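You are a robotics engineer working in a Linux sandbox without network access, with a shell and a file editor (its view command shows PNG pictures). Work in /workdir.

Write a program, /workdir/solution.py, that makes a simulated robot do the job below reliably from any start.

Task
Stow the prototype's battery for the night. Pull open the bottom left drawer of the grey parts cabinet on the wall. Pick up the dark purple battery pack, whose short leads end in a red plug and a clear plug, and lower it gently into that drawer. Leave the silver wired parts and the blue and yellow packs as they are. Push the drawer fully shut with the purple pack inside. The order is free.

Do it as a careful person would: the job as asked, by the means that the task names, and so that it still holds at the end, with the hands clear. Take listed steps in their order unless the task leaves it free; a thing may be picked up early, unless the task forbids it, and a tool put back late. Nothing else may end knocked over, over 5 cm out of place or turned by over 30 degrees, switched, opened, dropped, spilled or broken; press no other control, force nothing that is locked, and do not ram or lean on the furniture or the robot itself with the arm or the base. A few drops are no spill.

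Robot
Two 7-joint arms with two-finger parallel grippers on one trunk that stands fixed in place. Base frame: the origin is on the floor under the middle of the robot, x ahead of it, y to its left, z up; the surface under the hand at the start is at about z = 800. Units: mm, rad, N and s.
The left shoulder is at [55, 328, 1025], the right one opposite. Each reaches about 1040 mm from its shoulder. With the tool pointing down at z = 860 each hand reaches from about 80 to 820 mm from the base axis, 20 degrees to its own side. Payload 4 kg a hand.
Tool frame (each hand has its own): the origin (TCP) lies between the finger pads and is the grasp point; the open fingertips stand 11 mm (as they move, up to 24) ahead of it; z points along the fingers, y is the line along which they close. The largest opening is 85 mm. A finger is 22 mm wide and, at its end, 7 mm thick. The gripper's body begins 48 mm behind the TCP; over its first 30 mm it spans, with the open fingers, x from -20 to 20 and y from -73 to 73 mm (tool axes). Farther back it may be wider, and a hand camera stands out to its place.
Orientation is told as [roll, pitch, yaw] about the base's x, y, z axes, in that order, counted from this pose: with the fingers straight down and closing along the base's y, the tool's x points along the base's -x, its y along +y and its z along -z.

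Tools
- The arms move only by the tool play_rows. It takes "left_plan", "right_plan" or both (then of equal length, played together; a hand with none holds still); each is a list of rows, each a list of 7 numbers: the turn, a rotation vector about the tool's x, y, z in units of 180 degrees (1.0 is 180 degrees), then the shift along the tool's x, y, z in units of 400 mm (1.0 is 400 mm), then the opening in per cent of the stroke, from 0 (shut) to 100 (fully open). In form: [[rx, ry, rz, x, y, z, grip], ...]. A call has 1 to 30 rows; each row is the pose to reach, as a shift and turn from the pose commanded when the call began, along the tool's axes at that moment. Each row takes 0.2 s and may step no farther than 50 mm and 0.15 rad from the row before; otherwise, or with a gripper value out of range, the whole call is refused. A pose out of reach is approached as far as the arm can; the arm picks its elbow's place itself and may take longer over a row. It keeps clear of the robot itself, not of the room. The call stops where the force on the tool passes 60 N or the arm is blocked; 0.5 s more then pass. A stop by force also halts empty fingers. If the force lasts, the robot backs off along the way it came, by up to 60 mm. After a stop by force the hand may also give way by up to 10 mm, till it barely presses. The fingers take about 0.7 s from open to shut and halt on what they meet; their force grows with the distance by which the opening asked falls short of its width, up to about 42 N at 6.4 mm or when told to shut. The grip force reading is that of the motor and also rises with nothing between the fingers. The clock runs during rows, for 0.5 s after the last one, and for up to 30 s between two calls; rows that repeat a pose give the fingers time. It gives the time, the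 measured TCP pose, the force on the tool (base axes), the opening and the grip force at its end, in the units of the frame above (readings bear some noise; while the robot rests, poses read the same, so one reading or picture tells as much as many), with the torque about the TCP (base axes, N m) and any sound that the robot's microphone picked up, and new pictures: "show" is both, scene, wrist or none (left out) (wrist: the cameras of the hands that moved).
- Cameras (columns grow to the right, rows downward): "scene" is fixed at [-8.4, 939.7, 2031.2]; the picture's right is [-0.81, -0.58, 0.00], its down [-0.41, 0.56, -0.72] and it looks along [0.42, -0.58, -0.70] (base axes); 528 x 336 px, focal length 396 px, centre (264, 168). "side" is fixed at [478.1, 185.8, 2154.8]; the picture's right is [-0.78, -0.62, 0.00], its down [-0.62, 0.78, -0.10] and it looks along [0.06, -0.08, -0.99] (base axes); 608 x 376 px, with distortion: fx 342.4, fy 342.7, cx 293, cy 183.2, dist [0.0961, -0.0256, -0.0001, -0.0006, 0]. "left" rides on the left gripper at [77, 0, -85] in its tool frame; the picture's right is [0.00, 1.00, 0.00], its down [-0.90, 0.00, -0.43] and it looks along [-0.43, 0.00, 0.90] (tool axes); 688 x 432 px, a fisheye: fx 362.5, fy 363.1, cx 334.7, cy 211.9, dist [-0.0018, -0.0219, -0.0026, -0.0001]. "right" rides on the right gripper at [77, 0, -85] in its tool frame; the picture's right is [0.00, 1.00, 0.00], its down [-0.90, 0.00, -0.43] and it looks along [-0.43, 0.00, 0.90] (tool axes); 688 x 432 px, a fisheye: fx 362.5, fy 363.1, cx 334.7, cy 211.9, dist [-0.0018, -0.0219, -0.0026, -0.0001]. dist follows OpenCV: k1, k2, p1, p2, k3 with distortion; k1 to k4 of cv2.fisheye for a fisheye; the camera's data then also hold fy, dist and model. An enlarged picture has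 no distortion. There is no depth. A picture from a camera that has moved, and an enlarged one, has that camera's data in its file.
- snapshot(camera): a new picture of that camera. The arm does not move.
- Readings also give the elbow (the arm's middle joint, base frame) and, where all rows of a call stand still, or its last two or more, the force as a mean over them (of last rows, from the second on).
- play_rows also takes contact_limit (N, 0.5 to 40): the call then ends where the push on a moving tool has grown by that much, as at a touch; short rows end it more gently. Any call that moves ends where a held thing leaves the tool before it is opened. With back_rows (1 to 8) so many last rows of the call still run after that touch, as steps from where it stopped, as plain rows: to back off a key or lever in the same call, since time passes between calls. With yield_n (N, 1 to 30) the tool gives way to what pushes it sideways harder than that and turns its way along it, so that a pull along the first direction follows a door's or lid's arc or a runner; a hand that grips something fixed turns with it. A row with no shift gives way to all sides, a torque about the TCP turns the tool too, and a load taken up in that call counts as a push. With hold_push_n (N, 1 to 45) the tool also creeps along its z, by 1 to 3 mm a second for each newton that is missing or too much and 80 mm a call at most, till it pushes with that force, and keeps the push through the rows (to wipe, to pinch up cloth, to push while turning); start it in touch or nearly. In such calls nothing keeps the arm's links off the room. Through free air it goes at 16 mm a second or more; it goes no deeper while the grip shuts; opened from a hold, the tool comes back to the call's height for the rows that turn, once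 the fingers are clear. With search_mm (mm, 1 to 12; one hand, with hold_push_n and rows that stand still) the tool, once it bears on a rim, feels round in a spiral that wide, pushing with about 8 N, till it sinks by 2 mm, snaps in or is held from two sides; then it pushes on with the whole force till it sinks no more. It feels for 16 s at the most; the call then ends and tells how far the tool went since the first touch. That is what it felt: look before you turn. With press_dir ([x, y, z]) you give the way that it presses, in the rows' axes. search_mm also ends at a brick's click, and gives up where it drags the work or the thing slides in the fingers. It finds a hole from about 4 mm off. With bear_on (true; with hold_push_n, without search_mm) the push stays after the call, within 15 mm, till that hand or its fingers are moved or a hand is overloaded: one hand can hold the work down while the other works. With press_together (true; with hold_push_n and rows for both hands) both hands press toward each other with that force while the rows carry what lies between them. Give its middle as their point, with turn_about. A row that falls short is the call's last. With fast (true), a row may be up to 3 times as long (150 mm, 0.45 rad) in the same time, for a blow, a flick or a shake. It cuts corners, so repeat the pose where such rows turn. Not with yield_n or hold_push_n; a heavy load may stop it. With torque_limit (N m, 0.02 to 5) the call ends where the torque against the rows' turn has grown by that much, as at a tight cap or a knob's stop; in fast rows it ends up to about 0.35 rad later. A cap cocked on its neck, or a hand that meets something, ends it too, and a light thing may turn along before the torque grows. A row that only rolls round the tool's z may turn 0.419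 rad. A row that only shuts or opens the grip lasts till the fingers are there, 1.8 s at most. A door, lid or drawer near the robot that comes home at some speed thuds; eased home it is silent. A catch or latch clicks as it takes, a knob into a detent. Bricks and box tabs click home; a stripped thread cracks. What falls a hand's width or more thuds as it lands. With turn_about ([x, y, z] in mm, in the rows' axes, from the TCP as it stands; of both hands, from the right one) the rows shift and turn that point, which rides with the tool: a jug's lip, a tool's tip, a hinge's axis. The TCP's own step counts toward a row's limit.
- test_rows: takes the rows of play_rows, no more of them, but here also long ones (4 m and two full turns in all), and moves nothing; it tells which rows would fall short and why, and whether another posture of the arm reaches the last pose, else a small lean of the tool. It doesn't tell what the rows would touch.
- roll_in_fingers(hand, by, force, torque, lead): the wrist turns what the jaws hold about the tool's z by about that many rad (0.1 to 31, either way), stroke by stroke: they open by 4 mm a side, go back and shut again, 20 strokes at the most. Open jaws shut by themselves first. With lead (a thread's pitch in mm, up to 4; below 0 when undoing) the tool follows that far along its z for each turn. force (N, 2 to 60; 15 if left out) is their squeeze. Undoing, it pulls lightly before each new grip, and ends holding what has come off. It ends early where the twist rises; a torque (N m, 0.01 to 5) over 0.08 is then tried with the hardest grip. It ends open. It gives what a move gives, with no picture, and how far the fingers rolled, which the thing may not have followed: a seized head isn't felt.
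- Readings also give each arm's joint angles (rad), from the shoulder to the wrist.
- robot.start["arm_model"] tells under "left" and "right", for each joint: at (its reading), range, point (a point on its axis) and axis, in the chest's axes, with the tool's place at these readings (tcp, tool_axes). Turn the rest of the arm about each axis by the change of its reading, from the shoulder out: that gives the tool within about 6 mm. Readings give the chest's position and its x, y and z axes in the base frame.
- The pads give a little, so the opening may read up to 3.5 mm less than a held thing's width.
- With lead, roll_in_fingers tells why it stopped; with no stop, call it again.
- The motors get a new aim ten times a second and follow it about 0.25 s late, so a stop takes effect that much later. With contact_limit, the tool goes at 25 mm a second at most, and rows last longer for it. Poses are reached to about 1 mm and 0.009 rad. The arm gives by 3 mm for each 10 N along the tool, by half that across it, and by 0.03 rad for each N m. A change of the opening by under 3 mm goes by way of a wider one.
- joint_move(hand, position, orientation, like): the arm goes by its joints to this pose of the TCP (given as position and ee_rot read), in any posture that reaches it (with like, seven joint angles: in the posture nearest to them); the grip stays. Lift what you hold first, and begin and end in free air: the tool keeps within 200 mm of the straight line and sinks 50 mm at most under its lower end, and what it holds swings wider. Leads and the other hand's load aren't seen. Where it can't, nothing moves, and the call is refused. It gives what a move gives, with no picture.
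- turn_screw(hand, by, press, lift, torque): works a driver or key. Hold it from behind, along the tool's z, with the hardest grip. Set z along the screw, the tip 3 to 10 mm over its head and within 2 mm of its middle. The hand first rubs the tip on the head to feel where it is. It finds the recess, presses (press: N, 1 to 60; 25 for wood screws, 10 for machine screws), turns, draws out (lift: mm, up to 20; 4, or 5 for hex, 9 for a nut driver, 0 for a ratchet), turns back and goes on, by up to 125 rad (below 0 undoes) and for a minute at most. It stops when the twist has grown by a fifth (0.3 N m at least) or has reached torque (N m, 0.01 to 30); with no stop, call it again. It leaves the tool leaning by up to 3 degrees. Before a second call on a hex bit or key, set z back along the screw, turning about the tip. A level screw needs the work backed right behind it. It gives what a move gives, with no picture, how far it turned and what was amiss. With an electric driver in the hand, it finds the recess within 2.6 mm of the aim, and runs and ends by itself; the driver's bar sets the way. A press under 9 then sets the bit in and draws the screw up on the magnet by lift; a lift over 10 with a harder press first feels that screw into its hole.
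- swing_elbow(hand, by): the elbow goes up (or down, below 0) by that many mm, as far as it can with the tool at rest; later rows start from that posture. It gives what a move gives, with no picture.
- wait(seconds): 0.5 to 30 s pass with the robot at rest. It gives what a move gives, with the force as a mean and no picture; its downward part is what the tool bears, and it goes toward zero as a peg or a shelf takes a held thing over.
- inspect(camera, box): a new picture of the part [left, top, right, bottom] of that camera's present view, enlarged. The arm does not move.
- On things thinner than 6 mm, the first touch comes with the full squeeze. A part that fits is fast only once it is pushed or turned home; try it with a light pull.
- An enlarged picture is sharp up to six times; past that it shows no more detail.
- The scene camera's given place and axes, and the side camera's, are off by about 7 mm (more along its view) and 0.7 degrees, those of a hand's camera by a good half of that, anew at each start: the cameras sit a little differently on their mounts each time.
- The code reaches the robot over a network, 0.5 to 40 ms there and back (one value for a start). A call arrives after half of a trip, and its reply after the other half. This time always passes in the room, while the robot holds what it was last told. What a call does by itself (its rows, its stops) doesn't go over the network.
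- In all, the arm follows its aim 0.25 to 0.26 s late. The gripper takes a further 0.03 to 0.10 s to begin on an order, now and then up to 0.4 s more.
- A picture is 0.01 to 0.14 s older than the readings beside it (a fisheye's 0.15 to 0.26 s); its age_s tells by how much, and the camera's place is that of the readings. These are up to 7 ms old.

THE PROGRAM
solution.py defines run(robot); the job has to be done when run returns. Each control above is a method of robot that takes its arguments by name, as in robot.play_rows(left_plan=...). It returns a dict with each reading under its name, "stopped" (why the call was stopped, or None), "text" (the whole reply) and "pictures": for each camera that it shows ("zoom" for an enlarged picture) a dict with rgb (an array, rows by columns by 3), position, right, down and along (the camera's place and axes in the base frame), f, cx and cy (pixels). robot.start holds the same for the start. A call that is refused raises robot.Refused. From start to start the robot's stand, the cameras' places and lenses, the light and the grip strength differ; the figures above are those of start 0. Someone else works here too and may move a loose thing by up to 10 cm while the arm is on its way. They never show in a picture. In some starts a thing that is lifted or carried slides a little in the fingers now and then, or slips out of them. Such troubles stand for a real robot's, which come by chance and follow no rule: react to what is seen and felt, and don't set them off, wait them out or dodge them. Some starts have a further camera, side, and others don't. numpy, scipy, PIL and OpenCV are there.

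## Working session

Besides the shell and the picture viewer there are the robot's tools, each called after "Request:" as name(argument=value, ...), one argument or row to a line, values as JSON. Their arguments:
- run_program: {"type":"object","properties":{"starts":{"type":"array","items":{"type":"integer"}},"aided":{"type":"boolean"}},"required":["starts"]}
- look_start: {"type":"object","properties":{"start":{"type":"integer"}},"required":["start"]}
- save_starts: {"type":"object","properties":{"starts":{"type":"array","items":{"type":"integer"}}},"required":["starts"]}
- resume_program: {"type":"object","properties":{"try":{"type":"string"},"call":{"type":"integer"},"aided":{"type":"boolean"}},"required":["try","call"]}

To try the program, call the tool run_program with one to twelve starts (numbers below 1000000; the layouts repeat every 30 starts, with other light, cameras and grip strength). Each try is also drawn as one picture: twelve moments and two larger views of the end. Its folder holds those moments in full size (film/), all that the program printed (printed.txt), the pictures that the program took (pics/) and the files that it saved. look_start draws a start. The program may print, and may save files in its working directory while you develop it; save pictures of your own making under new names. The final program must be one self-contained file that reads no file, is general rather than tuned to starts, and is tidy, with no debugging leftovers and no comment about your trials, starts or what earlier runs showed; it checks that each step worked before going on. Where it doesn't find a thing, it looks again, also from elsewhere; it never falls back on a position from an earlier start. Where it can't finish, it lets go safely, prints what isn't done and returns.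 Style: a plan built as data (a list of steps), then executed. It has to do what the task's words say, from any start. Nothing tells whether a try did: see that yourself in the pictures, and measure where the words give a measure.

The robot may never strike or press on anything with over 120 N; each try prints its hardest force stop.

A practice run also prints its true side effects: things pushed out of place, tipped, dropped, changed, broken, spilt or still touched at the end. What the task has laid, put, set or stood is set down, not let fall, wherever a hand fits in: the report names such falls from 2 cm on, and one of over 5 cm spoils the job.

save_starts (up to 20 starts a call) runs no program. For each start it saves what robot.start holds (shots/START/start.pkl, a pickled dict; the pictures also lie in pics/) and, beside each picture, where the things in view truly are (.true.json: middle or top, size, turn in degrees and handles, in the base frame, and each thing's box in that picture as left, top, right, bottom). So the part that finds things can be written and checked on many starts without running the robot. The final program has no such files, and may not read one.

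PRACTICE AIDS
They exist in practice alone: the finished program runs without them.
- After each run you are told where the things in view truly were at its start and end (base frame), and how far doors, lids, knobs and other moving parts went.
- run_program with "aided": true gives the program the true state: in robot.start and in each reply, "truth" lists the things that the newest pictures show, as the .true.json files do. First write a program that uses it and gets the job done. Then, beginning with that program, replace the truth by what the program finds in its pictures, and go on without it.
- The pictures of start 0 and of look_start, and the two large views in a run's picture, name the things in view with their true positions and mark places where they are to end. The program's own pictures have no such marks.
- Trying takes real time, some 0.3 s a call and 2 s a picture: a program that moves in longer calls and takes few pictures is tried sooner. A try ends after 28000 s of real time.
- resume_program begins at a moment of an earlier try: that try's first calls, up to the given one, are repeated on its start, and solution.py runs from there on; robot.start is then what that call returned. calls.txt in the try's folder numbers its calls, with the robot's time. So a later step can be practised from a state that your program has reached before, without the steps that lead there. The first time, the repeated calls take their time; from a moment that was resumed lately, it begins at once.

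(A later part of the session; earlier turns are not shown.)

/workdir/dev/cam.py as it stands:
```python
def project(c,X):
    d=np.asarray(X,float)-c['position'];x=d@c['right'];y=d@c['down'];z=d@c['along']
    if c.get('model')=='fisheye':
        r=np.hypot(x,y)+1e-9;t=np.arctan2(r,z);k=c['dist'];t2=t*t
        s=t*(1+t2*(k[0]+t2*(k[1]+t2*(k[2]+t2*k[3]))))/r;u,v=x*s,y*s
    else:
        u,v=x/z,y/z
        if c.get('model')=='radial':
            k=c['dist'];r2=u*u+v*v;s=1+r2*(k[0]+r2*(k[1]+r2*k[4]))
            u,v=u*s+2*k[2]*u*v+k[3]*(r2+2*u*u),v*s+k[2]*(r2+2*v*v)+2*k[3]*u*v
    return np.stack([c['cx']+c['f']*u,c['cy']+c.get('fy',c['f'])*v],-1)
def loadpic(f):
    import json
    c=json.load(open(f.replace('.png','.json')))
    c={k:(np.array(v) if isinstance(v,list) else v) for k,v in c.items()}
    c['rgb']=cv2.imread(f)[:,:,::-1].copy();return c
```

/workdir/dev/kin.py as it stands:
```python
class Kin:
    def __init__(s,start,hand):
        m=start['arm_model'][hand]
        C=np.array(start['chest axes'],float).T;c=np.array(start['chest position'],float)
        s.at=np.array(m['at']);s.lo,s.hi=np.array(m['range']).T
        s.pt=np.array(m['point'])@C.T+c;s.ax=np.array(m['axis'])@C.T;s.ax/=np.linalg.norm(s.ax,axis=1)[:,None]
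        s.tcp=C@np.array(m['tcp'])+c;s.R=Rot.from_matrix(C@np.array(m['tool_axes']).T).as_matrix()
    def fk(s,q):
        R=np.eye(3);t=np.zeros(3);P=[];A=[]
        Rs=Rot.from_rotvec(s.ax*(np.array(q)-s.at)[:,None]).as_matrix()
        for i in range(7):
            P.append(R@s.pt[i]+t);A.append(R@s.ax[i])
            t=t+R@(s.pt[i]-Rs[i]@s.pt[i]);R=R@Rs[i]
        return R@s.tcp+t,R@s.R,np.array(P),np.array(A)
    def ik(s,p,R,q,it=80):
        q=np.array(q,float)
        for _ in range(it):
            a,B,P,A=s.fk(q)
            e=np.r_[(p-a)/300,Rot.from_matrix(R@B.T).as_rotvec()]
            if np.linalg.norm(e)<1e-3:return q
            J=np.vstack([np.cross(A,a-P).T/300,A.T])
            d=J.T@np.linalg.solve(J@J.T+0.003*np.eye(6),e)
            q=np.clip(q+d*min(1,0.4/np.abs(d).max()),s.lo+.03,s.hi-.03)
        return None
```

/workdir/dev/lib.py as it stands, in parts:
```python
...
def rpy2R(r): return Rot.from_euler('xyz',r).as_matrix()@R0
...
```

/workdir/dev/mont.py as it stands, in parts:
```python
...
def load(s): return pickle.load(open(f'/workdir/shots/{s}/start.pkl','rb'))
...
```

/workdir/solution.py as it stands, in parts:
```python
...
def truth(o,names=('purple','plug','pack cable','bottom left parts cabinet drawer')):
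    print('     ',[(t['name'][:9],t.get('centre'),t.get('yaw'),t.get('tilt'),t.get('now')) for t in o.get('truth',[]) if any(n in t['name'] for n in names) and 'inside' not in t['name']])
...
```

View /workdir/view/a.png

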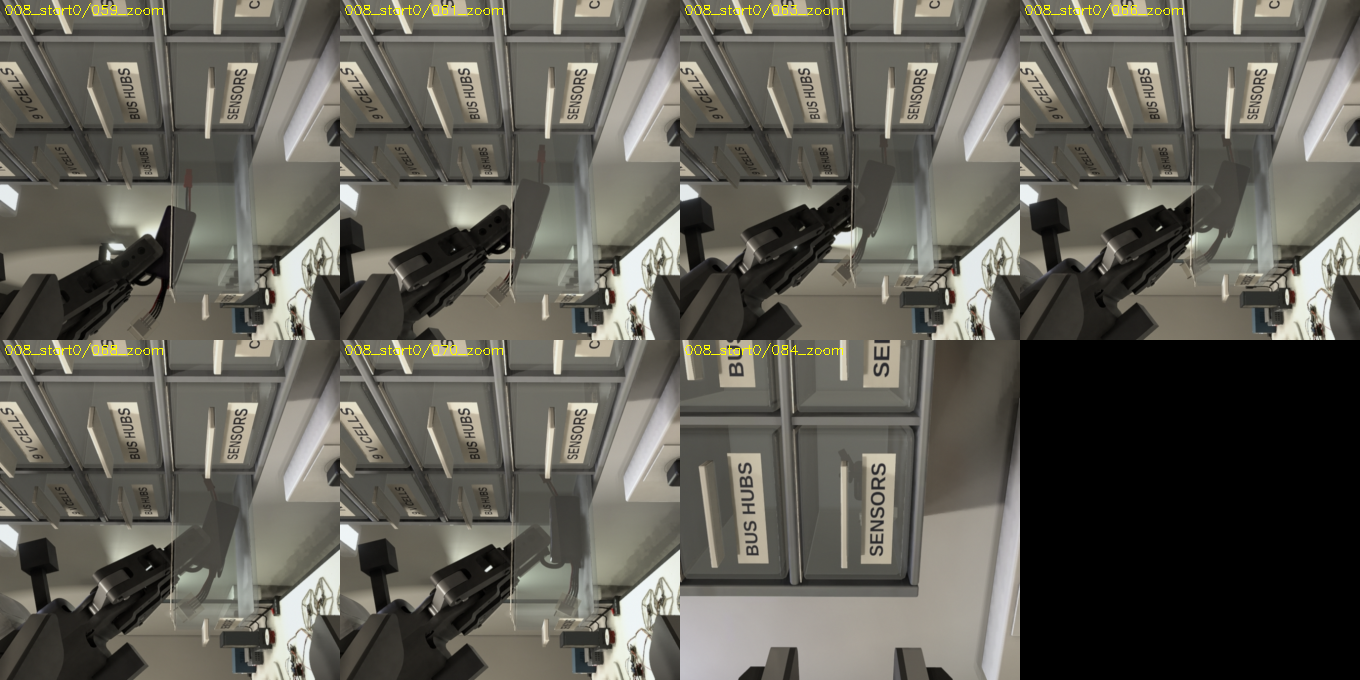

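View /workdir/view/b.png

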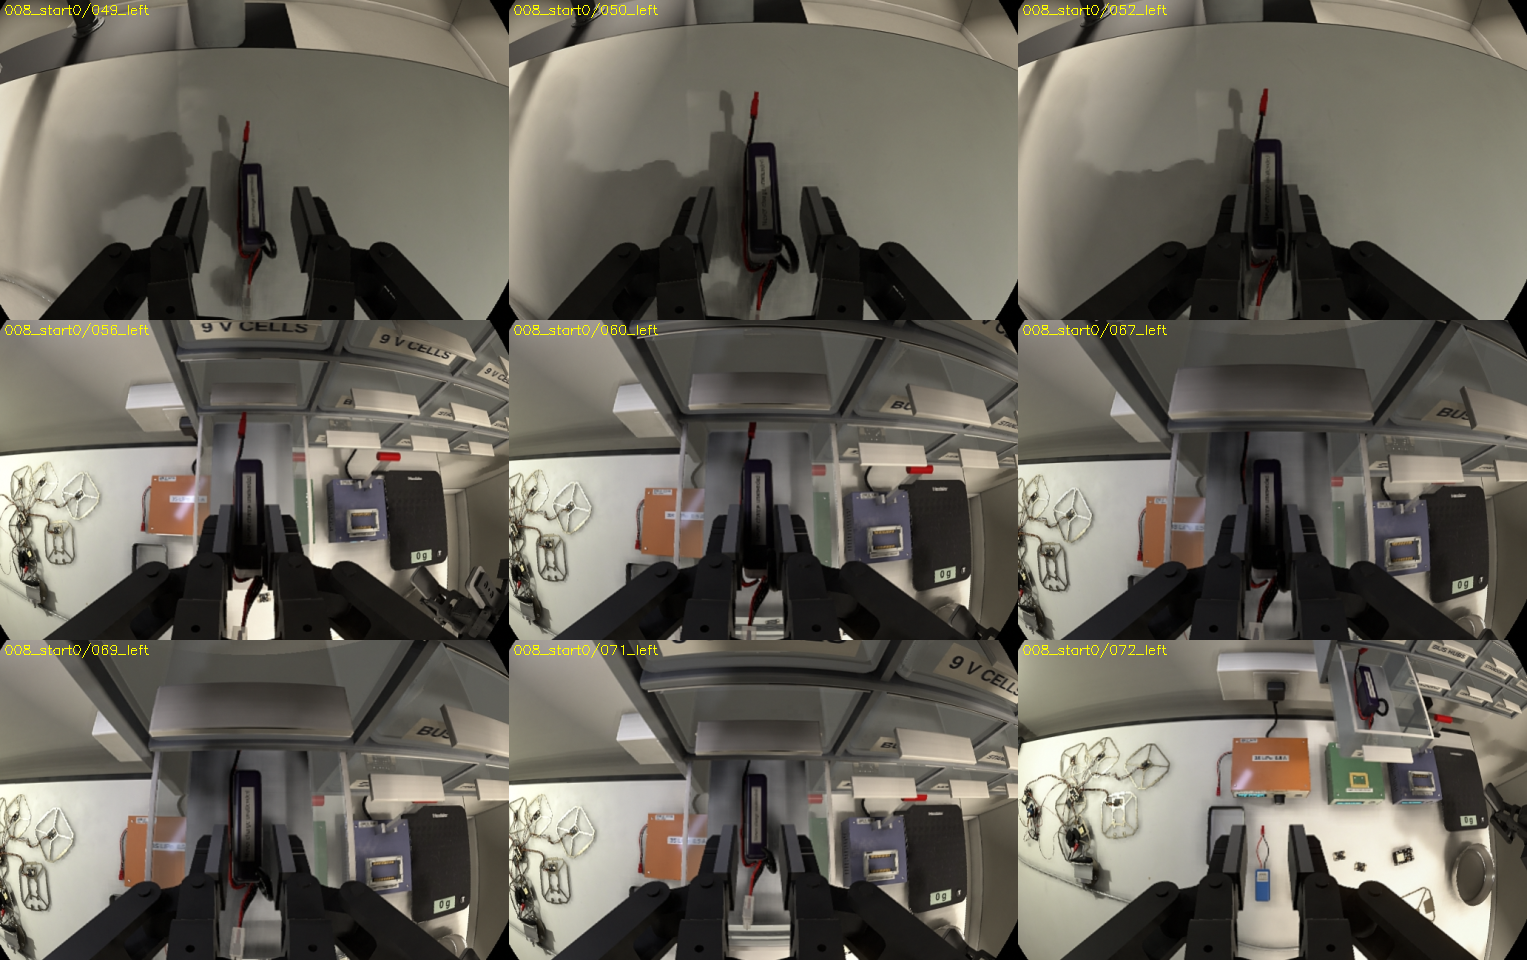

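```bash
cd /workdir; python3 - <<'E'
exec(open('/workdir/dev/lib.py').read());exec(open('/workdir/dev/cam.py').read());exec(open('/workdir/dev/kin.py').read())
d=pickle.load(open('shots/0/start.pkl','rb'));K=Kin(d,'right')
import re
t=[l for l in open('runs/008_start0/printed.txt') if l.startswith('jm')]
qs=[np.array(eval(re.search(r'q (\[.*?\])',l).group(1))) for l in t]
print([K.fk(qs[0]+(qs[2]-qs[0])*s)[0].round().tolist() for s in np.linspace(0,1,9)])
rows=[]
for s,h in ((0,'left'),(3,'right'),(1,'left'),(5,'right')):
    d=pickle.load(open(f'shots/{s}/start.pkl','rb'));c=d['pictures'][h]
    p=np.array(d[h+'_position']);R=rpy2R(d[h+'_ee_rot'])
    im=(255*(c['rgb'][:,:,::-1]/255)**0.6).astype('u1')
    k=2.5;im=cv2.resize(im,None,fx=k,fy=k,interpolation=cv2.INTER_CUBIC)
    for sg in(-1,1):
        for x in(-11,11):
            for y in (42.5,49.5):
                for z in (11,-26):
                    u=project(c,p+R@[x,sg*y,z]);cv2.circle(im,tuple(((u+.5)*k-.5).round().astype(int).tolist()),2,(0,0,255),-1)
    rows.append(im[int(245*k):int(405*k),int(130*k):int(540*k)])
    print((R.T@(c['position']-p)).round(1))
cv2.imwrite('view/a.png',np.vstack([np.hstack(rows[:2]),np.hstack(rows[2:])]))
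E
```

```text
[[730.0, -111.0, 1119.0], [743.0, -54.0, 1073.0], [748.0, -9.0, 1032.0], [749.0, 24.0, 1003.0], [747.0, 46.0, 989.0], [741.0, 61.0, 993.0], [729.0, 71.0, 1015.0], [710.0, 75.0, 1054.0], [680.0, 76.0, 1104.0]]
[ 75.6   0.6 -84.4]
[ 77.1  -0.2 -84.7]
[ 75.5  -0.5 -84.2]
[ 76.3   0.6 -84.4]
```

View /workdir/view/a.png

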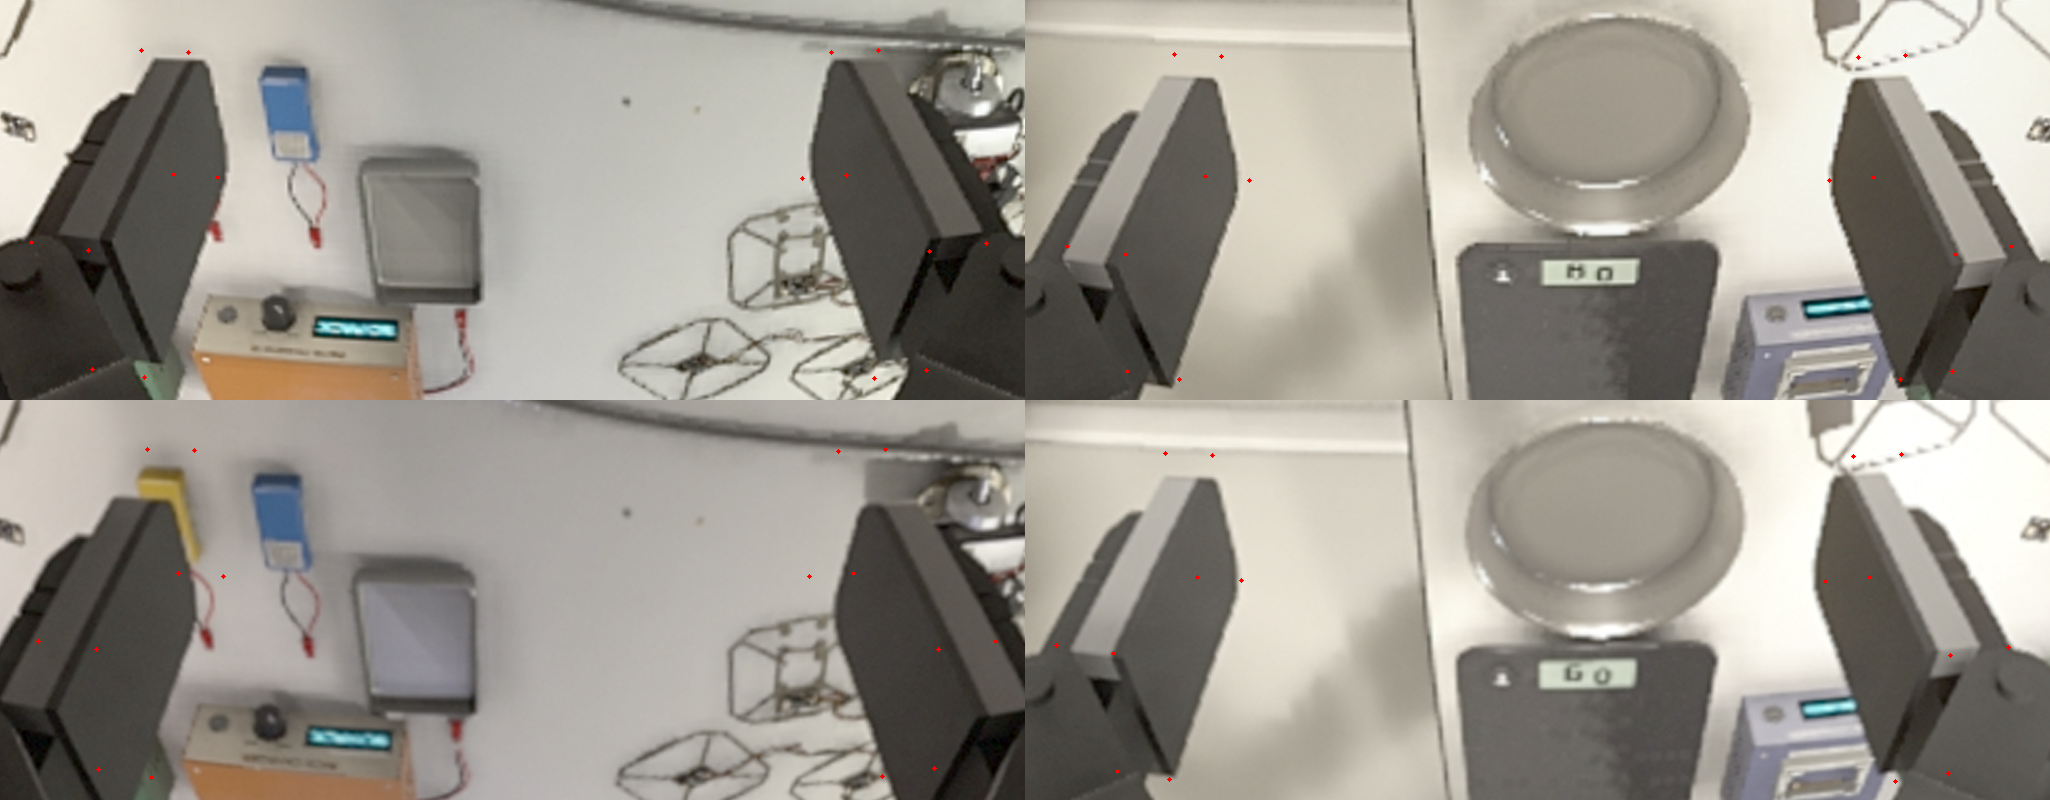

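```bash
cd /workdir; cat > dev/t3.py <<'E'
exec(open('/workdir/dev/lib.py').read());exec(open('/workdir/dev/cam.py').read())
from scipy import ndimage, optimize
np.set_printoptions(precision=2,suppress=True,linewidth=170)
def outline():
    # point, outward direction (tool axes), for the +y finger
    P=[];N=[]
    for x in np.linspace(-6,6,7): P.append([x,42.5,11]);N.append([0,0,1])
    for z in np.linspace(-22,4,12): P.append([-11,42.5,z]);N.append([-1,0,0])
    for y in np.linspace(43.5,48.5,5): P.append([10,y,9.9]);N.append([.6,0,.8])
    for z in np.linspace(-1,5,3): P.append([11,50,z]);N.append([0,1,0])
    P=np.array(P);N=np.array(N,float);m=[1,-1,1]
    return np.vstack([P,P*m]),np.vstack([N,N*m])
def calib(c,p,R):
    g=np.log(cv2.GaussianBlur(c['rgb'].astype('f4').mean(2),(0,0),0.7)+15)
    P,N=outline()
    def score(D,w):
        D=np.atleast_2d(D)[:,None]
        v=[]
        for s in (w,-w):
            uv=project(c,p+(P+s*N-D)@R.T)
            v.append(ndimage.map_coordinates(g,[uv[...,1],uv[...,0]],order=1,mode='nearest'))
        return np.tanh((v[0]-v[1])/0.8).mean(1)
    G=np.stack(np.meshgrid(*[np.arange(-10,10.1,1)]*3),-1).reshape(-1,3)
    d=G[score(G,1.5).argmax()]
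    for st in (0.4,0.15):
        G=d+st*np.stack(np.meshgrid(*[np.arange(-4,5)]*3),-1).reshape(-1,3);s=score(G,0.7);d=G[s.argmax()]
    return d,s.max()
ims=[];DD=[]
for s in range(30):
  for h in ('left','right'):
    d=pickle.load(open(f'shots/{s}/start.pkl','rb'));c=d['pictures'][h]
    p=np.array(d[h+'_position']);R=rpy2R(d[h+'_ee_rot'])
    D,sc=calib(c,p,R);tot=R.T@(c['position']-p)+D;DD.append(np.r_[tot,sc])
    if s<4:
        im=(255*(c['rgb'][:,:,::-1]/255)**0.6).astype('u1');k=2.2;im=cv2.resize(im,None,fx=k,fy=k,interpolation=cv2.INTER_CUBIC)
        for u in project(c,p+(outline()[0]-D)@R.T): cv2.circle(im,tuple(((u+.5)*k-.5).round().astype(int).tolist()),1,(0,0,255),-1)
        ims.append(im[int(250*k):int(405*k),int(130*k):int(540*k)])
DD=np.array(DD);print(DD.reshape(30,8)[:14]);print(DD.mean(0),DD.std(0),DD[:,3].min())
cv2.imwrite('view/a.png',np.vstack([np.hstack(ims[i:i+2]) for i in (0,2,6)]))
E
python3 dev/t3.py
```

```text
[[ 76.23  -0.8  -86.55   0.64  77.6    1.35 -85.35   0.56]
 [ 73.63  -0.35 -73.65   0.54  72.4    2.6  -80.4    0.6 ]
 [ 72.45  -0.75 -80.9    0.61  80.63   0.35 -86.25   0.57]
 [ 68.05   7.2  -77.65   0.62  77.1    0.55 -82.7    0.63]
 [ 75.55   2.15 -79.9    0.51  80.7    3.3  -87.65   0.58]
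 [ 72.51   4.   -86.28   0.52  78.93   1.6  -86.55   0.54]
 [ 72.03   1.8  -77.1    0.54  76.95  -1.45 -81.3    0.59]
 [ 75.65   2.75 -83.65   0.53  73.5   -0.25 -80.95   0.6 ]
 [ 74.83  -3.1  -83.6    0.6   81.3    3.9  -85.15   0.61]
 [ 75.6   -0.05 -79.15   0.55  78.     0.75 -84.1    0.56]
 [ 71.15   0.9  -81.4    0.58  73.6    3.   -81.9    0.6 ]
 [ 79.4   -2.95 -88.5    0.5   75.15   3.   -80.85   0.61]
 [ 79.18  -1.35 -82.15   0.52  72.85   4.95 -79.6    0.58]
 [ 75.28   4.35 -87.71   0.54  72.5   -1.6  -83.05   0.6 ]]
[ 75.76   0.66 -83.01   0.57] [3.09 2.27 3.66 0.04] 0.44120505452156067
```

View /workdir/view/a.png

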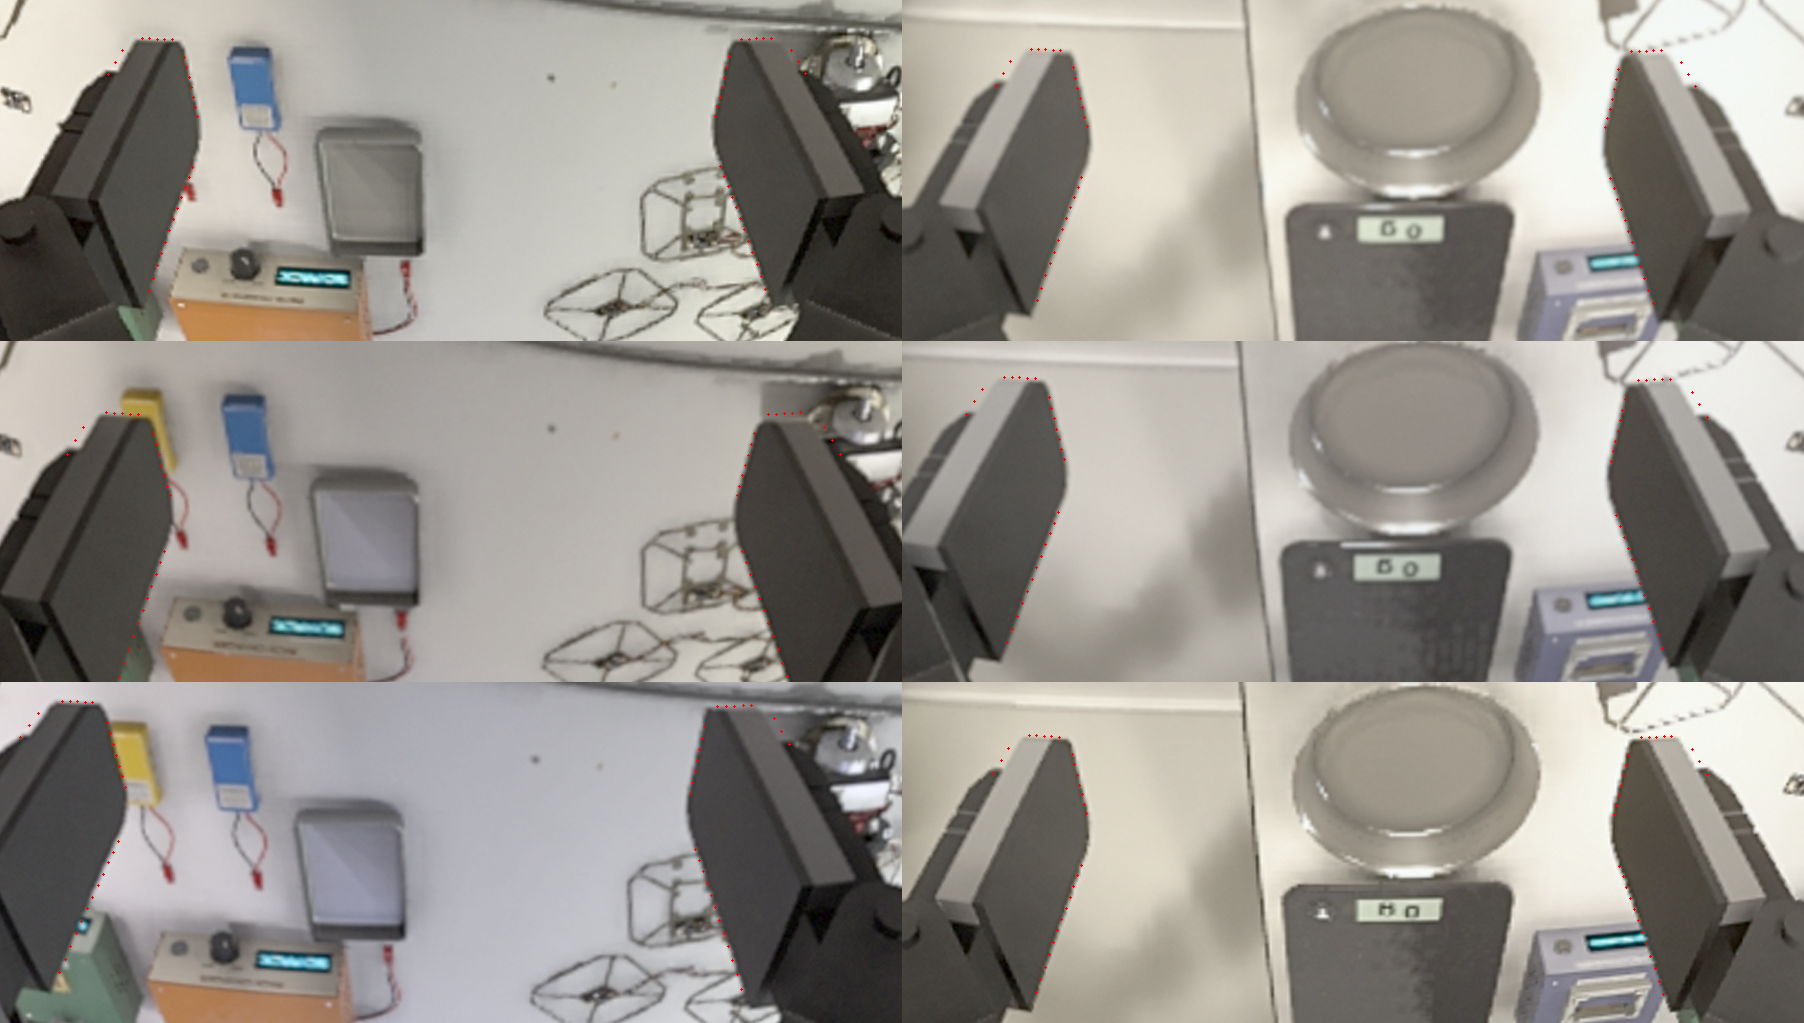

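```bash
cd /workdir; mkdir -p src; cat > src/a_base.py <<'E'
"""Stow the purple battery pack in the bottom left drawer of the parts cabinet.

The right hand pinches the drawer's tab, pulls the drawer out, steadies it and pushes it home.
The left hand moves the pack. Only the pack's ends are free on the prototype, and the gripper is
too wide to reach the drawer's floor with a flat pack, so the pack is first stood on its narrow
side on a clear patch of the bench and gripped anew. With its plugs it is longer than the
drawer's opening, so it goes in nose first.

Lengths are in mm and angles in degrees unless said otherwise; places are in the base frame.
"""
from dataclasses import dataclass
from typing import Callable, Optional

import cv2
import numpy as np
from scipy import ndimage, optimize
from scipy.spatial.transform import Rotation

X, Y, UP = np.eye(3)
BENCH_Z = 800.0

# The pack.
PACK_LENGTH, PACK_WIDTH, PACK_THICKNESS = 63.0, 28.0, 16.0
CLEAR_PLUG_REACH = 83.0         # from the pack's middle to the tip of the clear plug

# A drawer, measured from the middle of its front at the height of its tab.
DRAWER_TRAVEL = 125.0
DRAWER_WALL = 3.0
DRAWER_INSIDE = (145.0, 83.0)
DRAWER_FLOOR, DRAWER_RIM = -32.0, 26.0
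LABEL_SIZE = (59.0, 18.0)

# The hand.
STROKE = 85.0
FINGER_HALF_WIDTH = 11.0
TOOL_DOWN = np.diag([-1.0, 1.0, -1.0])


class StepFailed(Exception):
    """A step of the plan did not do what it should."""


# ---------------------------------------------------------------------------- geometry

def unit(v):
    return np.asarray(v, float) / np.linalg.norm(v)


def level(v):
    """The horizontal direction of a vector."""
    return unit([v[0], v[1], 0.0])


def turn(axis, degrees):
    return Rotation.from_rotvec(unit(axis) * np.radians(degrees)).as_matrix()


def heading(degrees):
    return turn(UP, degrees) @ X


def tool_axes(fingers, camera_side):
    """Tool axes whose z runs along `fingers`, with the camera towards `camera_side`."""
    z = unit(fingers)
    y = unit(np.cross(z, camera_side))
    return np.column_stack([np.cross(y, z), y, z])


def leaning(toward, lean, camera_above=True):
    """Tool axes with the fingers turned from straight down by `lean` to a level direction."""
    fingers = toward * np.sin(np.radians(lean)) - UP * np.cos(np.radians(lean))
    return tool_axes(fingers, toward if camera_above else -toward)


def angle_between(a, b):
    """The angle between two sets of axes."""
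    return np.degrees(Rotation.from_matrix(a.T @ b).magnitude())


def tip_lead(width):
    """How far the fingertips stand ahead of the TCP; they swing forward as they shut."""
    return np.interp(width, [0, 28, 45, 63, 85], [24, 24, 22, 18, 11])


def grid(*ranges):
    """All combinations of the given values, one to a row."""
    return np.stack(np.meshgrid(*ranges, indexing="ij"), -1).reshape(-1, len(ranges))


# ---------------------------------------------------------------------------- pictures

class View:
    """A picture with its camera; `shift` corrects the camera's given place."""

    def __init__(self, picture, shift):
        self.rgb = np.asarray(picture["rgb"], np.float32)
        self.position = np.asarray(picture["position"], float) + shift
        self.axes = np.column_stack([picture[k] for k in ("right", "down", "along")])
        self.focal = np.array([picture["f"], picture.get("fy", picture["f"])])
        self.centre = np.array([picture["cx"], picture["cy"]])
        self.fisheye = picture["dist"] if picture.get("model") == "fisheye" else None

    def project(self, points):
        local = (np.asarray(points) - self.position) @ self.axes
        if self.fisheye is None:
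            scale = 1 / np.maximum(local[..., 2], 1e-3)
        else:
            radius = np.hypot(local[..., 0], local[..., 1]) + 1e-9
            angle = np.arctan2(radius, local[..., 2])
            scale = angle * np.polyval([*self.fisheye[::-1], 1], angle ** 2) / radius
        return self.centre + self.focal * local[..., :2] * scale[..., None]

    def sample(self, points, image=None, outside=np.nan):
        """The picture's values (or those of a map made from it) at a 2-D array of places."""
        pixels = self.project(points).astype(np.float32)
        return cv2.remap(self.rgb if image is None else image, pixels[..., 0], pixels[..., 1],
                         cv2.INTER_LINEAR, borderValue=(outside,) * 3)


# ---------------------------------------------------------------------------- arms

class Kinematics:
    """One arm's joints, used to choose postures that keep well inside their ranges."""

    def __init__(self, start, name):
        model = start["arm_model"][name]
        chest, origin = np.array(start["chest axes"]).T, np.array(start["chest position"])
        self.zero = np.array(model["at"])
        self.low, self.high = np.array(model["range"]).T
        self.points = np.array(model["point"]) @ chest.T + origin
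        self.axes = np.array([unit(chest @ axis) for axis in model["axis"]])
        self.tcp = chest @ model["tcp"] + origin
        self.tool = Rotation.from_matrix(chest @ np.array(model["tool_axes"]).T).as_matrix()
        self.shoulder = self.points[1]

    def forward(self, q):
        """For rows of joint angles: the TCPs, tool axes, joint places and joint axes."""
        rot, shift = np.tile(np.eye(3), (len(q), 1, 1)), np.zeros((len(q), 3))
        points, axes = [], []
        for point, axis, angle in zip(self.points, self.axes, (q - self.zero).T):
            points.append(rot @ point + shift)
            axes.append(rot @ axis)
            rot = rot @ Rotation.from_rotvec(np.outer(angle, axis)).as_matrix()
            shift = points[-1] - rot @ point
        return rot @ self.tcp + shift, rot @ self.tool, np.stack(points, 1), np.stack(axes, 1)

    def inverse(self, pos, rot, q, rounds=50):
        """Moves rows of joint angles to a pose; also tells which of them got there."""
        margin = np.array([0.2, 0.2, 0.2, 0.1, 0.2, 0.1, 0.2])
        for _ in range(rounds):
            tcp, tool, points, axes = self.forward(q)
            error = np.hstack([(pos - tcp) / 300,
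                               Rotation.from_matrix(rot @ tool.transpose(0, 2, 1)).as_rotvec()])
            jac = np.concatenate([np.cross(axes, tcp[:, None] - points) / 300, axes], 2)
            gram = jac.transpose(0, 2, 1) @ jac + 0.003 * np.eye(6)
            step = (jac @ np.linalg.solve(gram, error[..., None]))[..., 0]
            step /= np.maximum(1, np.abs(step).max(1, keepdims=True) / 0.4)
            q = np.clip(q + step, self.low + margin, self.high - margin)
        return q, np.linalg.norm(error, axis=1) < 0.004

    def posture(self, now, poses):
        """The handiest joint angles at the first pose from which the others follow, or None."""
        pos, rot = poses[0]
        out = level(pos - 300 * rot[:, 2] - self.shoulder)
        facing = np.arctan2(out[1], out[0]) * self.axes[0, 2]
        seeds = [[facing + 0.7 * swing * self.axes[0, 2] * -self.axes[2, 2], 0.8, swing, 1.4, *wrist]
                 for swing in (-0.9, 0, 0.9) for wrist in grid([-1.2, 1.2], [-1, 1], [-2, 0, 2])]
        first, good = self.inverse(pos, rot, np.array([now] + seeds))
        first = q = first[good]
        strain = np.zeros(len(q))
        for pos, rot in poses:
            if len(q) == 0:
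                return None
            q, good = self.inverse(pos, rot, q, rounds=20)
            elbow_sag = np.maximum(0, self.shoulder[2] + 230 - self.forward(q)[2][:, 3, 2])
            near_limit = np.maximum(0, np.abs(q[:, ::2]) - 2.3).sum(1)
            strain = np.maximum(strain, elbow_sag / 25 + 4 * near_limit)
            first, q, strain = first[good], q[good], strain[good]
        if len(q) == 0:
            return None
        cost = strain + np.linalg.norm(first - now, axis=1) + np.abs(first[:, [0, 2]]).sum(1) / 2
        return first[np.argmin(cost + np.array([self.detour(now, f) for f in first]) / 50)]

    def detour(self, q0, q1):
        """How far the TCP strays from the straight line as the joints go from q0 to q1."""
        share = np.linspace(0, 1, 9)[:, None]
        tcp = self.forward(q0 + share * (q1 - q0))[0]
        return np.linalg.norm(tcp - (tcp[0] + share * (tcp[-1] - tcp[0])), axis=1).max()


class Hand:
    """One arm with its gripper and camera."""

    def __init__(self, robot, name):
        self.robot, self.name = robot, name
        self.kinematics = Kinematics(robot.start, name)
        self.asked_width = STROKE
        self._read(robot.start)
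        self.home = self.pos, self.rot
        self.lens = robot.start["pictures"][name]
        given = View(self.lens, 0)
        self.camera_place = self.rot.T @ (given.position - self.pos)
        self.camera_axes = self.rot.T @ given.axes
        self.camera_error = np.zeros(3)

    def _read(self, reply):
        self.pos = np.array(reply[self.name + "_position"], float)
        self.rot = Rotation.from_euler("xyz", reply[self.name + "_ee_rot"]).as_matrix() @ TOOL_DOWN
        self.joints = np.array(reply[self.name + "_joint angles"], float)
        self.width = reply[self.name + "_gripper_width"]
        self.force = np.array(reply[self.name + "_ft_force"], float)

    def _play(self, rows, **options):
        grip = 100 * self.asked_width / STROKE
        plan = [[float(v) for v in (*row, grip)] for row in rows]
        reply = self.robot.play_rows(**{self.name + "_plan": plan}, **options)
        self._read(reply)
        return reply["stopped"]

    def move(self, pos, rot=None, step=35.0, **options):
        """Goes in a straight line, `step` a row. Returns why it was stopped, if it was."""
        rot = self.rot if rot is None else rot
        while True:
            spin = Rotation.from_matrix(self.rot.T @ rot).as_rotvec()
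            shift = self.rot.T @ (pos - self.pos)
            count = int(max(np.linalg.norm(shift) / step, np.linalg.norm(spin) / 0.12)) + 1
            whole = np.concatenate([spin / np.pi, shift / 400])
            rows = [whole * k / count for k in range(1, min(count, 28) + 1)]
            stopped = self._play(rows + rows[-1:] * 2, **options)
            if stopped or count <= 28:
                return stopped

    def reach(self, pos, rot=None, step=35.0, within=1.5, **options):
        """A straight move that has to arrive."""
        rot = self.rot if rot is None else rot
        for _ in range(3):
            stopped = self.move(pos, rot, step, **options)
            if stopped:
                raise StepFailed(f"the {self.name} hand was {stopped}")
            if np.linalg.norm(pos - self.pos) < within and angle_between(rot, self.rot) < 1:
                return
        if np.linalg.norm(pos - self.pos) > within + 3 or angle_between(rot, self.rot) > 3:
            raise StepFailed(f"the {self.name} hand cannot reach {np.round(pos)}")

    def can_reach(self, *poses):
        return self.kinematics.posture(self.joints, poses) is not None

    def travel(self, *poses):
        """Goes through free air to the first pose, in a posture that suits the others too."""
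        posture = self.kinematics.posture(self.joints, poses)
        pos, rot = poses[0]
        if posture is None:
            raise StepFailed(f"the {self.name} hand has no posture for {np.round(pos)}")
        orientation = Rotation.from_matrix(rot @ TOOL_DOWN.T).as_euler("xyz")
        reply = self.robot.joint_move(hand=self.name, position=[float(v) for v in pos],
                                      orientation=orientation.tolist(), like=posture.tolist())
        self._read(reply)
        if reply["stopped"]:
            raise StepFailed(f"the {self.name} hand was {reply['stopped']}")

    def set_fingers(self, width):
        self.asked_width = float(np.clip(width, 0, STROKE))
        self._play([np.zeros(6)] * 4)

    def camera_pose(self, place, rot):
        """The tool pose that puts the camera at a place."""
        return place - rot @ (self.camera_place + self.camera_error), rot

    def look(self):
        picture = self.robot.snapshot(camera=self.name)["pictures"][self.name]
        return View(picture, self.rot @ self.camera_error)

    def zoom(self, point, radius):
        """An enlarged picture of a ball around a point."""
        wide = View({**self.lens, "position": self.pos + self.rot @ self.camera_place,
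                     **dict(zip(("right", "down", "along"), (self.rot @ self.camera_axes).T))},
                    self.rot @ self.camera_error)
        size = np.array(wide.rgb.shape[1::-1])
        half = min(wide.focal[0] * np.arctan2(radius, np.linalg.norm(point - wide.position)),
                   size.min() / 2 - 1)
        middle = np.clip(wide.project(point), half, size - half)
        box = [int(v) for v in (*(middle - half), *(middle + half))]
        picture = self.robot.inspect(camera=self.name, box=box)["pictures"]["zoom"]
        return View(picture, self.rot @ self.camera_error)
E
cat > dev/collect.py <<'E'

import pickle
LOG=[]
class Spy:
    def __init__(s,r): s.r=r;s.start=r.start;s.Refused=r.Refused;s.truth={};s.note(r.start);s.tag='';s.n=0
    def note(s,o):
        s.fresh={t['name']:t for t in o.get('truth',[]) or []};s.truth.update(s.fresh)
    def __getattr__(s,k):
        f=getattr(s.r,k)
        def g(**kw):
            o=f(**kw);s.n+=1
            if o.get('pictures'): s.note(o)
            if o.get('stopped'): print(f'   [{s.n}] stopped:',o['stopped'][:110])
            for l in o['text'].split('\n'):
                if not l.startswith(('left_','right_','time','chest','left joints','right joints','stopped')) and k not in('inspect','snapshot'): print(f'   [{s.n}]',l[:200])
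            return o
        return g
def rec(spy,tag,h,v):
    d=dict(v.__dict__);d['rgb']=cv2.imencode('.png',v.rgb.astype('u1'))[1].tobytes()
    LOG.append(dict(tag=tag,hand=h.name,pos=h.pos,rot=h.rot,width=h.width,view=d,truth=dict(spy.fresh),camera_error=h.camera_error))
    pickle.dump(LOG,open('log.pkl','wb'))
def tp(spy):
    return [(n[:9],t.get('centre'),t.get('yaw'),t.get('tilt'),t.get('now')) for n,t in spy.fresh.items() if n in('purple battery pack','red battery plug','clear balance plug','bottom left parts cabinet drawer')]
def close_views(spy,L,c,tag,offs):
    out=level(c-L.kinematics.shoulder);side=np.cross(UP,out);R=leaning(out,25)
    poses=[L.camera_pose(c+UP*200+out*a+side*b,R) for a,b in offs]
    L.travel(*poses)
    for p in poses:
        L.reach(*p,within=4);rec(spy,tag,L,L.zoom(c,95))
def run(robot):
    spy=Spy(robot);L=Hand(spy,'left');A=Hand(spy,'right');np.set_printoptions(precision=1,suppress=True)
    rec(spy,'start',L,L.look());rec(spy,'start',A,A.look())
    R=leaning(X,65,False)
    ps=[A.camera_pose(np.array([430,y,1100.]),R) for y in(-130,-50)]
    A.travel(*ps)
    for p in ps: A.reach(*p,within=4);rec(spy,'wall',A,A.look())
    tab=np.array([881,76,1104.]);inn=X;left=Y
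    Rl=tool_axes(turn(UP,-10)@inn,-left);Rh=tool_axes(turn(UP,45)@inn,-left)
    ps=[A.camera_pose(tab-inn*210+left*y,Rl) for y in(-110,-10)]
    grip=tab-inn*8-left*6-Rh[:,2]*24
    A.travel((ps[0][0]-inn*100,Rl),*ps,(grip-inn*30,Rh),(grip,Rh),(grip-inn*125,Rh))
    for p in ps: A.reach(*p,within=4);rec(spy,'tab',A,A.zoom(tab,90))
    A.asked_width=25
    A.reach(grip-inn*35,Rh);print(A.joints)
    print('touch',A.move(grip+inn*8,Rh,step=3,contact_limit=3),A.pos-grip,A.force)
    A.reach(A.pos-inn*2.5,Rh,within=1)
    A.set_fingers(0);shut=A.pos.copy();print('pinch',A.width,A.force)
    A.move(shut-inn*110,step=8,contact_limit=8);print(A.pos-shut,A.force)
    A.move(shut-inn*135,step=3,contact_limit=5);print(A.pos-shut,A.force,A.joints)
    # survey
    for x,y in ((560,300),(560,620)):
        c=np.array([x,y,1200.]);R=leaning(X,25)
        L.travel(L.camera_pose(c,R));L.move(L.pos);rec(spy,'survey',L,L.look())
    c=np.array(spy.truth['purple battery pack']['centre']);print(tp(spy))
    close_views(spy,L,c+[3,-4,-10],'cradle',[(0,0),(-60,0),(0,70),(50,0),(0,-70)])
    t=spy.truth['purple battery pack'];c=np.array(t['centre']);print(tp(spy))
    a=heading(t['yaw']);a=a*np.sign(a@(np.array(spy.truth['red battery plug']['centre'])-c));l=np.cross(a,UP)
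    Rp=leaning(-l,38,False);z=Rp[:,2];tcp=c+UP*2+l*1-z*18
    L.travel((tcp-z*50+UP*50,Rp),(tcp-z*35,Rp),(tcp,Rp))
    L.reach(tcp-z*35,Rp);rec(spy,'pregrip',L,L.look());print(tp(spy))
    L.move(tcp,Rp,step=5,contact_limit=4);L.set_fingers(0);print('grip',L.width,L.force,L.pos-tcp,L.joints)
    off=L.rot.T@(c-L.pos);rec(spy,'held1',L,L.look())
    L.move(L.pos+UP*40,step=10);L.move(L.pos+UP*50);rec(spy,'held1up',L,L.look());print(tp(spy),L.width,L.rot.T@(np.array(spy.truth['purple battery pack']['centre'])-L.pos)-off)
    if L.width<50: return
    a2=heading(180);Rs=np.column_stack([a2,UP,np.cross(UP,a2)])@np.column_stack([a,l,UP]).T@Rp
    spot=np.array([380,400,814.]);down=spot-Rs@off
    L.travel((down+UP*100,Rs),(down,Rs));print(L.joints)
    L.move(down+UP*15,Rs);rec(spy,'held1down',L,L.look());print(tp(spy),L.width,L.rot.T@(np.array(spy.truth['purple battery pack']['centre'])-L.pos)-off)
    if L.width<50: return
    L.move(down-UP*8,Rs,step=2,contact_limit=2);print(L.pos-down)
    L.set_fingers(85);L.move(L.pos-Rs[:,2]*40+UP*10,step=12);L.move(L.pos+UP*70)
    close_views(spy,L,spot,'edge',[(0,0),(0,70),(0,-70),(50,0)])
    t=spy.truth['purple battery pack'];c=np.array(t['centre']);print(tp(spy))
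    a=heading(t['yaw']);a=a*np.sign(a@(np.array(spy.truth['red battery plug']['centre'])-c))
    Rg=leaning(a,59);tcp=c-a*8+UP*2+Rg[:,0]*11-Rg[:,2]*24
    L.asked_width=45
    L.travel((tcp-Rg[:,2]*20+UP*80,Rg),(tcp,Rg));L.reach(tcp-Rg[:,2]*15+UP*35,Rg);rec(spy,'pregrip2',L,L.look())
    L.move(tcp,Rg,step=6,contact_limit=3);L.set_fingers(0);print('grip',L.width,L.force,L.pos-tcp,L.joints)
    off=L.rot.T@(c-L.pos);rec(spy,'held2',L,L.look())
    L.move(L.pos+UP*100,step=20);rec(spy,'held2up',L,L.look());print(tp(spy),L.width,L.rot.T@(np.array(spy.truth['purple battery pack']['centre'])-L.pos)-off)
    if L.width<10: return
    RP=leaning(inn,41);end=tab+inn*(-125+3+83+3)+UP*(-32+23)
    at=lambda dx,dz: end+inn*dx+UP*dz-RP@off
    L.travel((at(-230,90)+left*100,RP),(at(-60,80),RP),(at(0,20),RP),(at(0,0),RP));print(L.joints)
    L.reach(at(-60,80),RP);rec(spy,'held2drawer',L,L.look());print(tp(spy),L.width,L.rot.T@(np.array(spy.truth['purple battery pack']['centre'])-L.pos)-off)
    rec(spy,'side',A,A.zoom(L.pos+L.rot@off,90))
    if L.width<10: return
    for dx,dz in ((-45,42),(-20,30),(0,24),(0,-5)):
        L.move(at(dx,dz),RP,step=4,contact_limit=2.5);rec(spy,'insert',A,A.zoom(L.pos+L.rot@off,90));print(dx,dz,L.pos-at(dx,dz),L.force,tp(spy))
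    L.set_fingers(21);rec(spy,'released',A,A.zoom(end,90));print(tp(spy))
    L.move(L.pos+UP*45-inn*15,step=10);L.asked_width=85;L.move(at(-70,100),RP);rec(spy,'stowed',L,L.zoom(end,110));print(tp(spy))
    L.move(at(-230,100)+left*150)
    A.move(shut-inn*12,step=8,contact_limit=6);print(A.pos-shut,A.force)
    A.move(shut+inn*8,step=2,contact_limit=5);print(A.pos-shut,A.force)
    A.set_fingers(25);A.move(A.pos-inn*40,step=10);A.move(*ps[1]);rec(spy,'shut',A,A.zoom(tab,90));print(tp(spy))
E
cat src/a_base.py dev/collect.py > solution.py
```

```text
(no output)
```

Request:
run_program(
  starts=[2],
  aided=true,
)

```text
start 2: the program crashed; ended at 92 s after 52 calls; force stops 0; side effects: cabinet drawer1 is still touched; picture: runs/009_start2/film.png
truly, at the start (base frame, mm): bottom left parts cabinet drawer middle [955.0, 76.0, 1089.0], slid to 0.0 (shut 0.0, open 125.0); purple battery pack middle [619.0, 605.0, 843.0], turned -88.0 degrees; bottom left parts cabinet drawer inside top [956.0, 76.0, 1072.0], turned -90.0 degrees; parts dish middle [600.0, -295.0, 821.0], turned -90.0 degrees; bare spare frame middle [534.0, -130.0, 801.0], turned -20.0 degrees; red battery plug middle [608.0, 541.0, 846.0], turned 162.0 degrees; blue spare pack middle [620.0, 205.0, 808.0], turned 0.0 degrees
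truly, at the end (base frame, mm): bottom left parts cabinet drawer middle [830.0, 76.0, 1089.0], slid to 124.8 (shut 0.0, open 125.0); purple battery pack middle [380.0, 401.0, 814.0], turned 179.0 degrees; bottom left parts cabinet drawer inside top [832.0, 76.0, 1072.0], turned -90.0 degrees; black sleeved pack cable middle [414.0, 410.0, 827.0]; black pack lead middle [373.0, 394.0, 808.0]; red pack lead middle [373.0, 393.0, 807.0]; red battery plug middle [316.0, 399.0, 822.0], turned 9.0 degrees; red balance lead middle [426.0, 399.0, 810.0]; black balance lead middle [426.0, 400.0, 809.0]; black balance lead middle [427.0, 400.0, 807.0]; clear balance plug middle [452.0, 394.0, 814.0], turned 179.0 degrees; black balance lead middle [427.0, 401.0, 805.0]; spare distance sensor middle [904.0, -21.0, 1074.0], turned -90.0 degrees; third left parts cabinet drawer middle [955.0, 76.0, 1162.0], slid to 0.0 (shut 0.0, open 125.0); bottom second parts cabinet drawer middle [955.0, -21.0, 1089.0], slid to 0.0 (shut 0.0, open 125.0); sensor tester press arm middle [896.0, 15.0, 936.0], turned to 100.0 degrees (shut 0.0, open 100.0)
truly, parts that move: bottom left parts cabinet drawer slides from 0 (shut) to 125 (open) mm: 0 at the start, 0 to 124.8 on the way, 124.8 at the end; programmer start key slides from 0 (shut) to 2 (open) mm: -0 at the start, -0 to -0 on the way, -0 at the end; programmer press arm turns from 0 (shut) to 100 (open) degrees: 100 at the start, 100 to 100 on the way, 100 at the end; third third parts cabinet drawer slides from 0 (shut) to 125 (open) mm: 0 at the start, 0 to 0 on the way, 0 at the end; bottom third parts cabinet drawer slides from 0 (shut) to 125 (open) mm: 0 at the start, 0 to 0 on the way, 0 at the end; third right parts cabinet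 drawer slides from 0 (shut) to 125 (open) mm: 0 at the start, 0 to 0 on the way, 0 at the end; sensor tester start key slides from 0 (shut) to 2 (open) mm: -0 at the start, -0 to -0 on the way, -0 at the end; sensor tester press arm turns from 0 (shut) to 100 (open) degrees: 100 at the start, 100 to 100 on the way, 100 at the end
ded pose now 
touch stopped in row 15 (right hand): the force on the tool changed by as much as was asked; the commanded pose now lies on the row's line, as far along as the tool got [ 0.1  0.3 -0.7] [-0.7 -0.5  0.1]
pinch 3.1 [-0.3 -0.5  2. ]
[-109.4    0.1    0. ] [0.2 0.3 3. ]
   [19] stopped: stopped in row 8 (right hand): the force on the tool changed by as much as was asked; the commanded pose now l
[-124.9    0.2    0.1] [ 0.8 -0.1  2.7] [ 0.3  0.7 -0.1  1.7  0.5 -0.9 -1.8]
[('bottom le', [830.0, 76.0, 1089.0], None, None, 124.8), ('purple ba', [619.0, 605.0, 843.0], -88.0, 0, None), ('clear bal', [616.0, 676.0, 848.0], -151.0, 86, None)]
[('bottom le', [830.0, 76.0, 1089.0], None, None, 124.8), ('purple ba', [619.0, 605.0, 843.0], -88.0, 0, None), ('red batte', [608.0, 541.0, 846.0], 162.0, 82, None)]
[('bottom le', [830.0, 76.0, 1089.0], None, None, 124.8), ('purple ba', [619.0, 605.0, 843.0], -88.0, 0, None), ('red batte', [608.0, 541.0, 846.0], 162.0, 82, None), ('clear bal', [616.0, 676.0, 848.0], -151.0, 86, None)]
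grip 62.4 [-0.1 -0.8  3.2] [0.2 0.9 1.9] [-0.2  0.7  0.7  1.9 -1.6  0.8 -1.2]
[('bottom le', [830.0, 76.0, 1089.0], None, None, 124.8), ('purple ba', [619.0, 605.0, 930.0], -88.0, 1, None), ('red batte', [621.0, 540.0, 932.0], 170.0, 80, None), ('clear bal', [615.0, 676.0, 937.0], -151.0, 85, None)] 62.4 [-0.7  1.1  1. ]
[ 1.2  0.7  1.   2.1  0.3  0.9 -2.1]
[('bottom le', [830.0, 76.0, 1089.0], None, None, 124.8), ('purple ba', [381.0, 401.0, 825.0], -180.0, 89, None), ('red batte', [316.0, 398.0, 829.0], 5.0, 103, None), ('clear bal', [452.0, 396.0, 826.0], 179.0, 64, None)] 62.4 [-2.8  1.1  2.9]
   [49] stopped: stopped in row 8 (left hand): the force on the tool changed by as much as was asked; the commanded pose now li
[-0.5  1.2  3.8]
Traceback (most recent call last):
  File "solution.py", line 356, in run
    close_views(spy,L,spot,'edge',[(0,0),(0,70),(0,-70),(50,0)])
    ~~~~~~~~~~~^^^^^^^^^^^^^^^^^^^^^^^^^^^^^^^^^^^^^^^^^^^^^^^^^
  File "solution.py", line 311, in close_views
    L.travel(*poses)
    ~~~~~~~~^^^^^^^^
  File "solution.py", line 253, in travel
    raise StepFailed(f"the {self.name} hand has no posture for {np.round(pos)}")
<run_path>.StepFailed: the left hand has no posture for [346. 392. 905.]
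```

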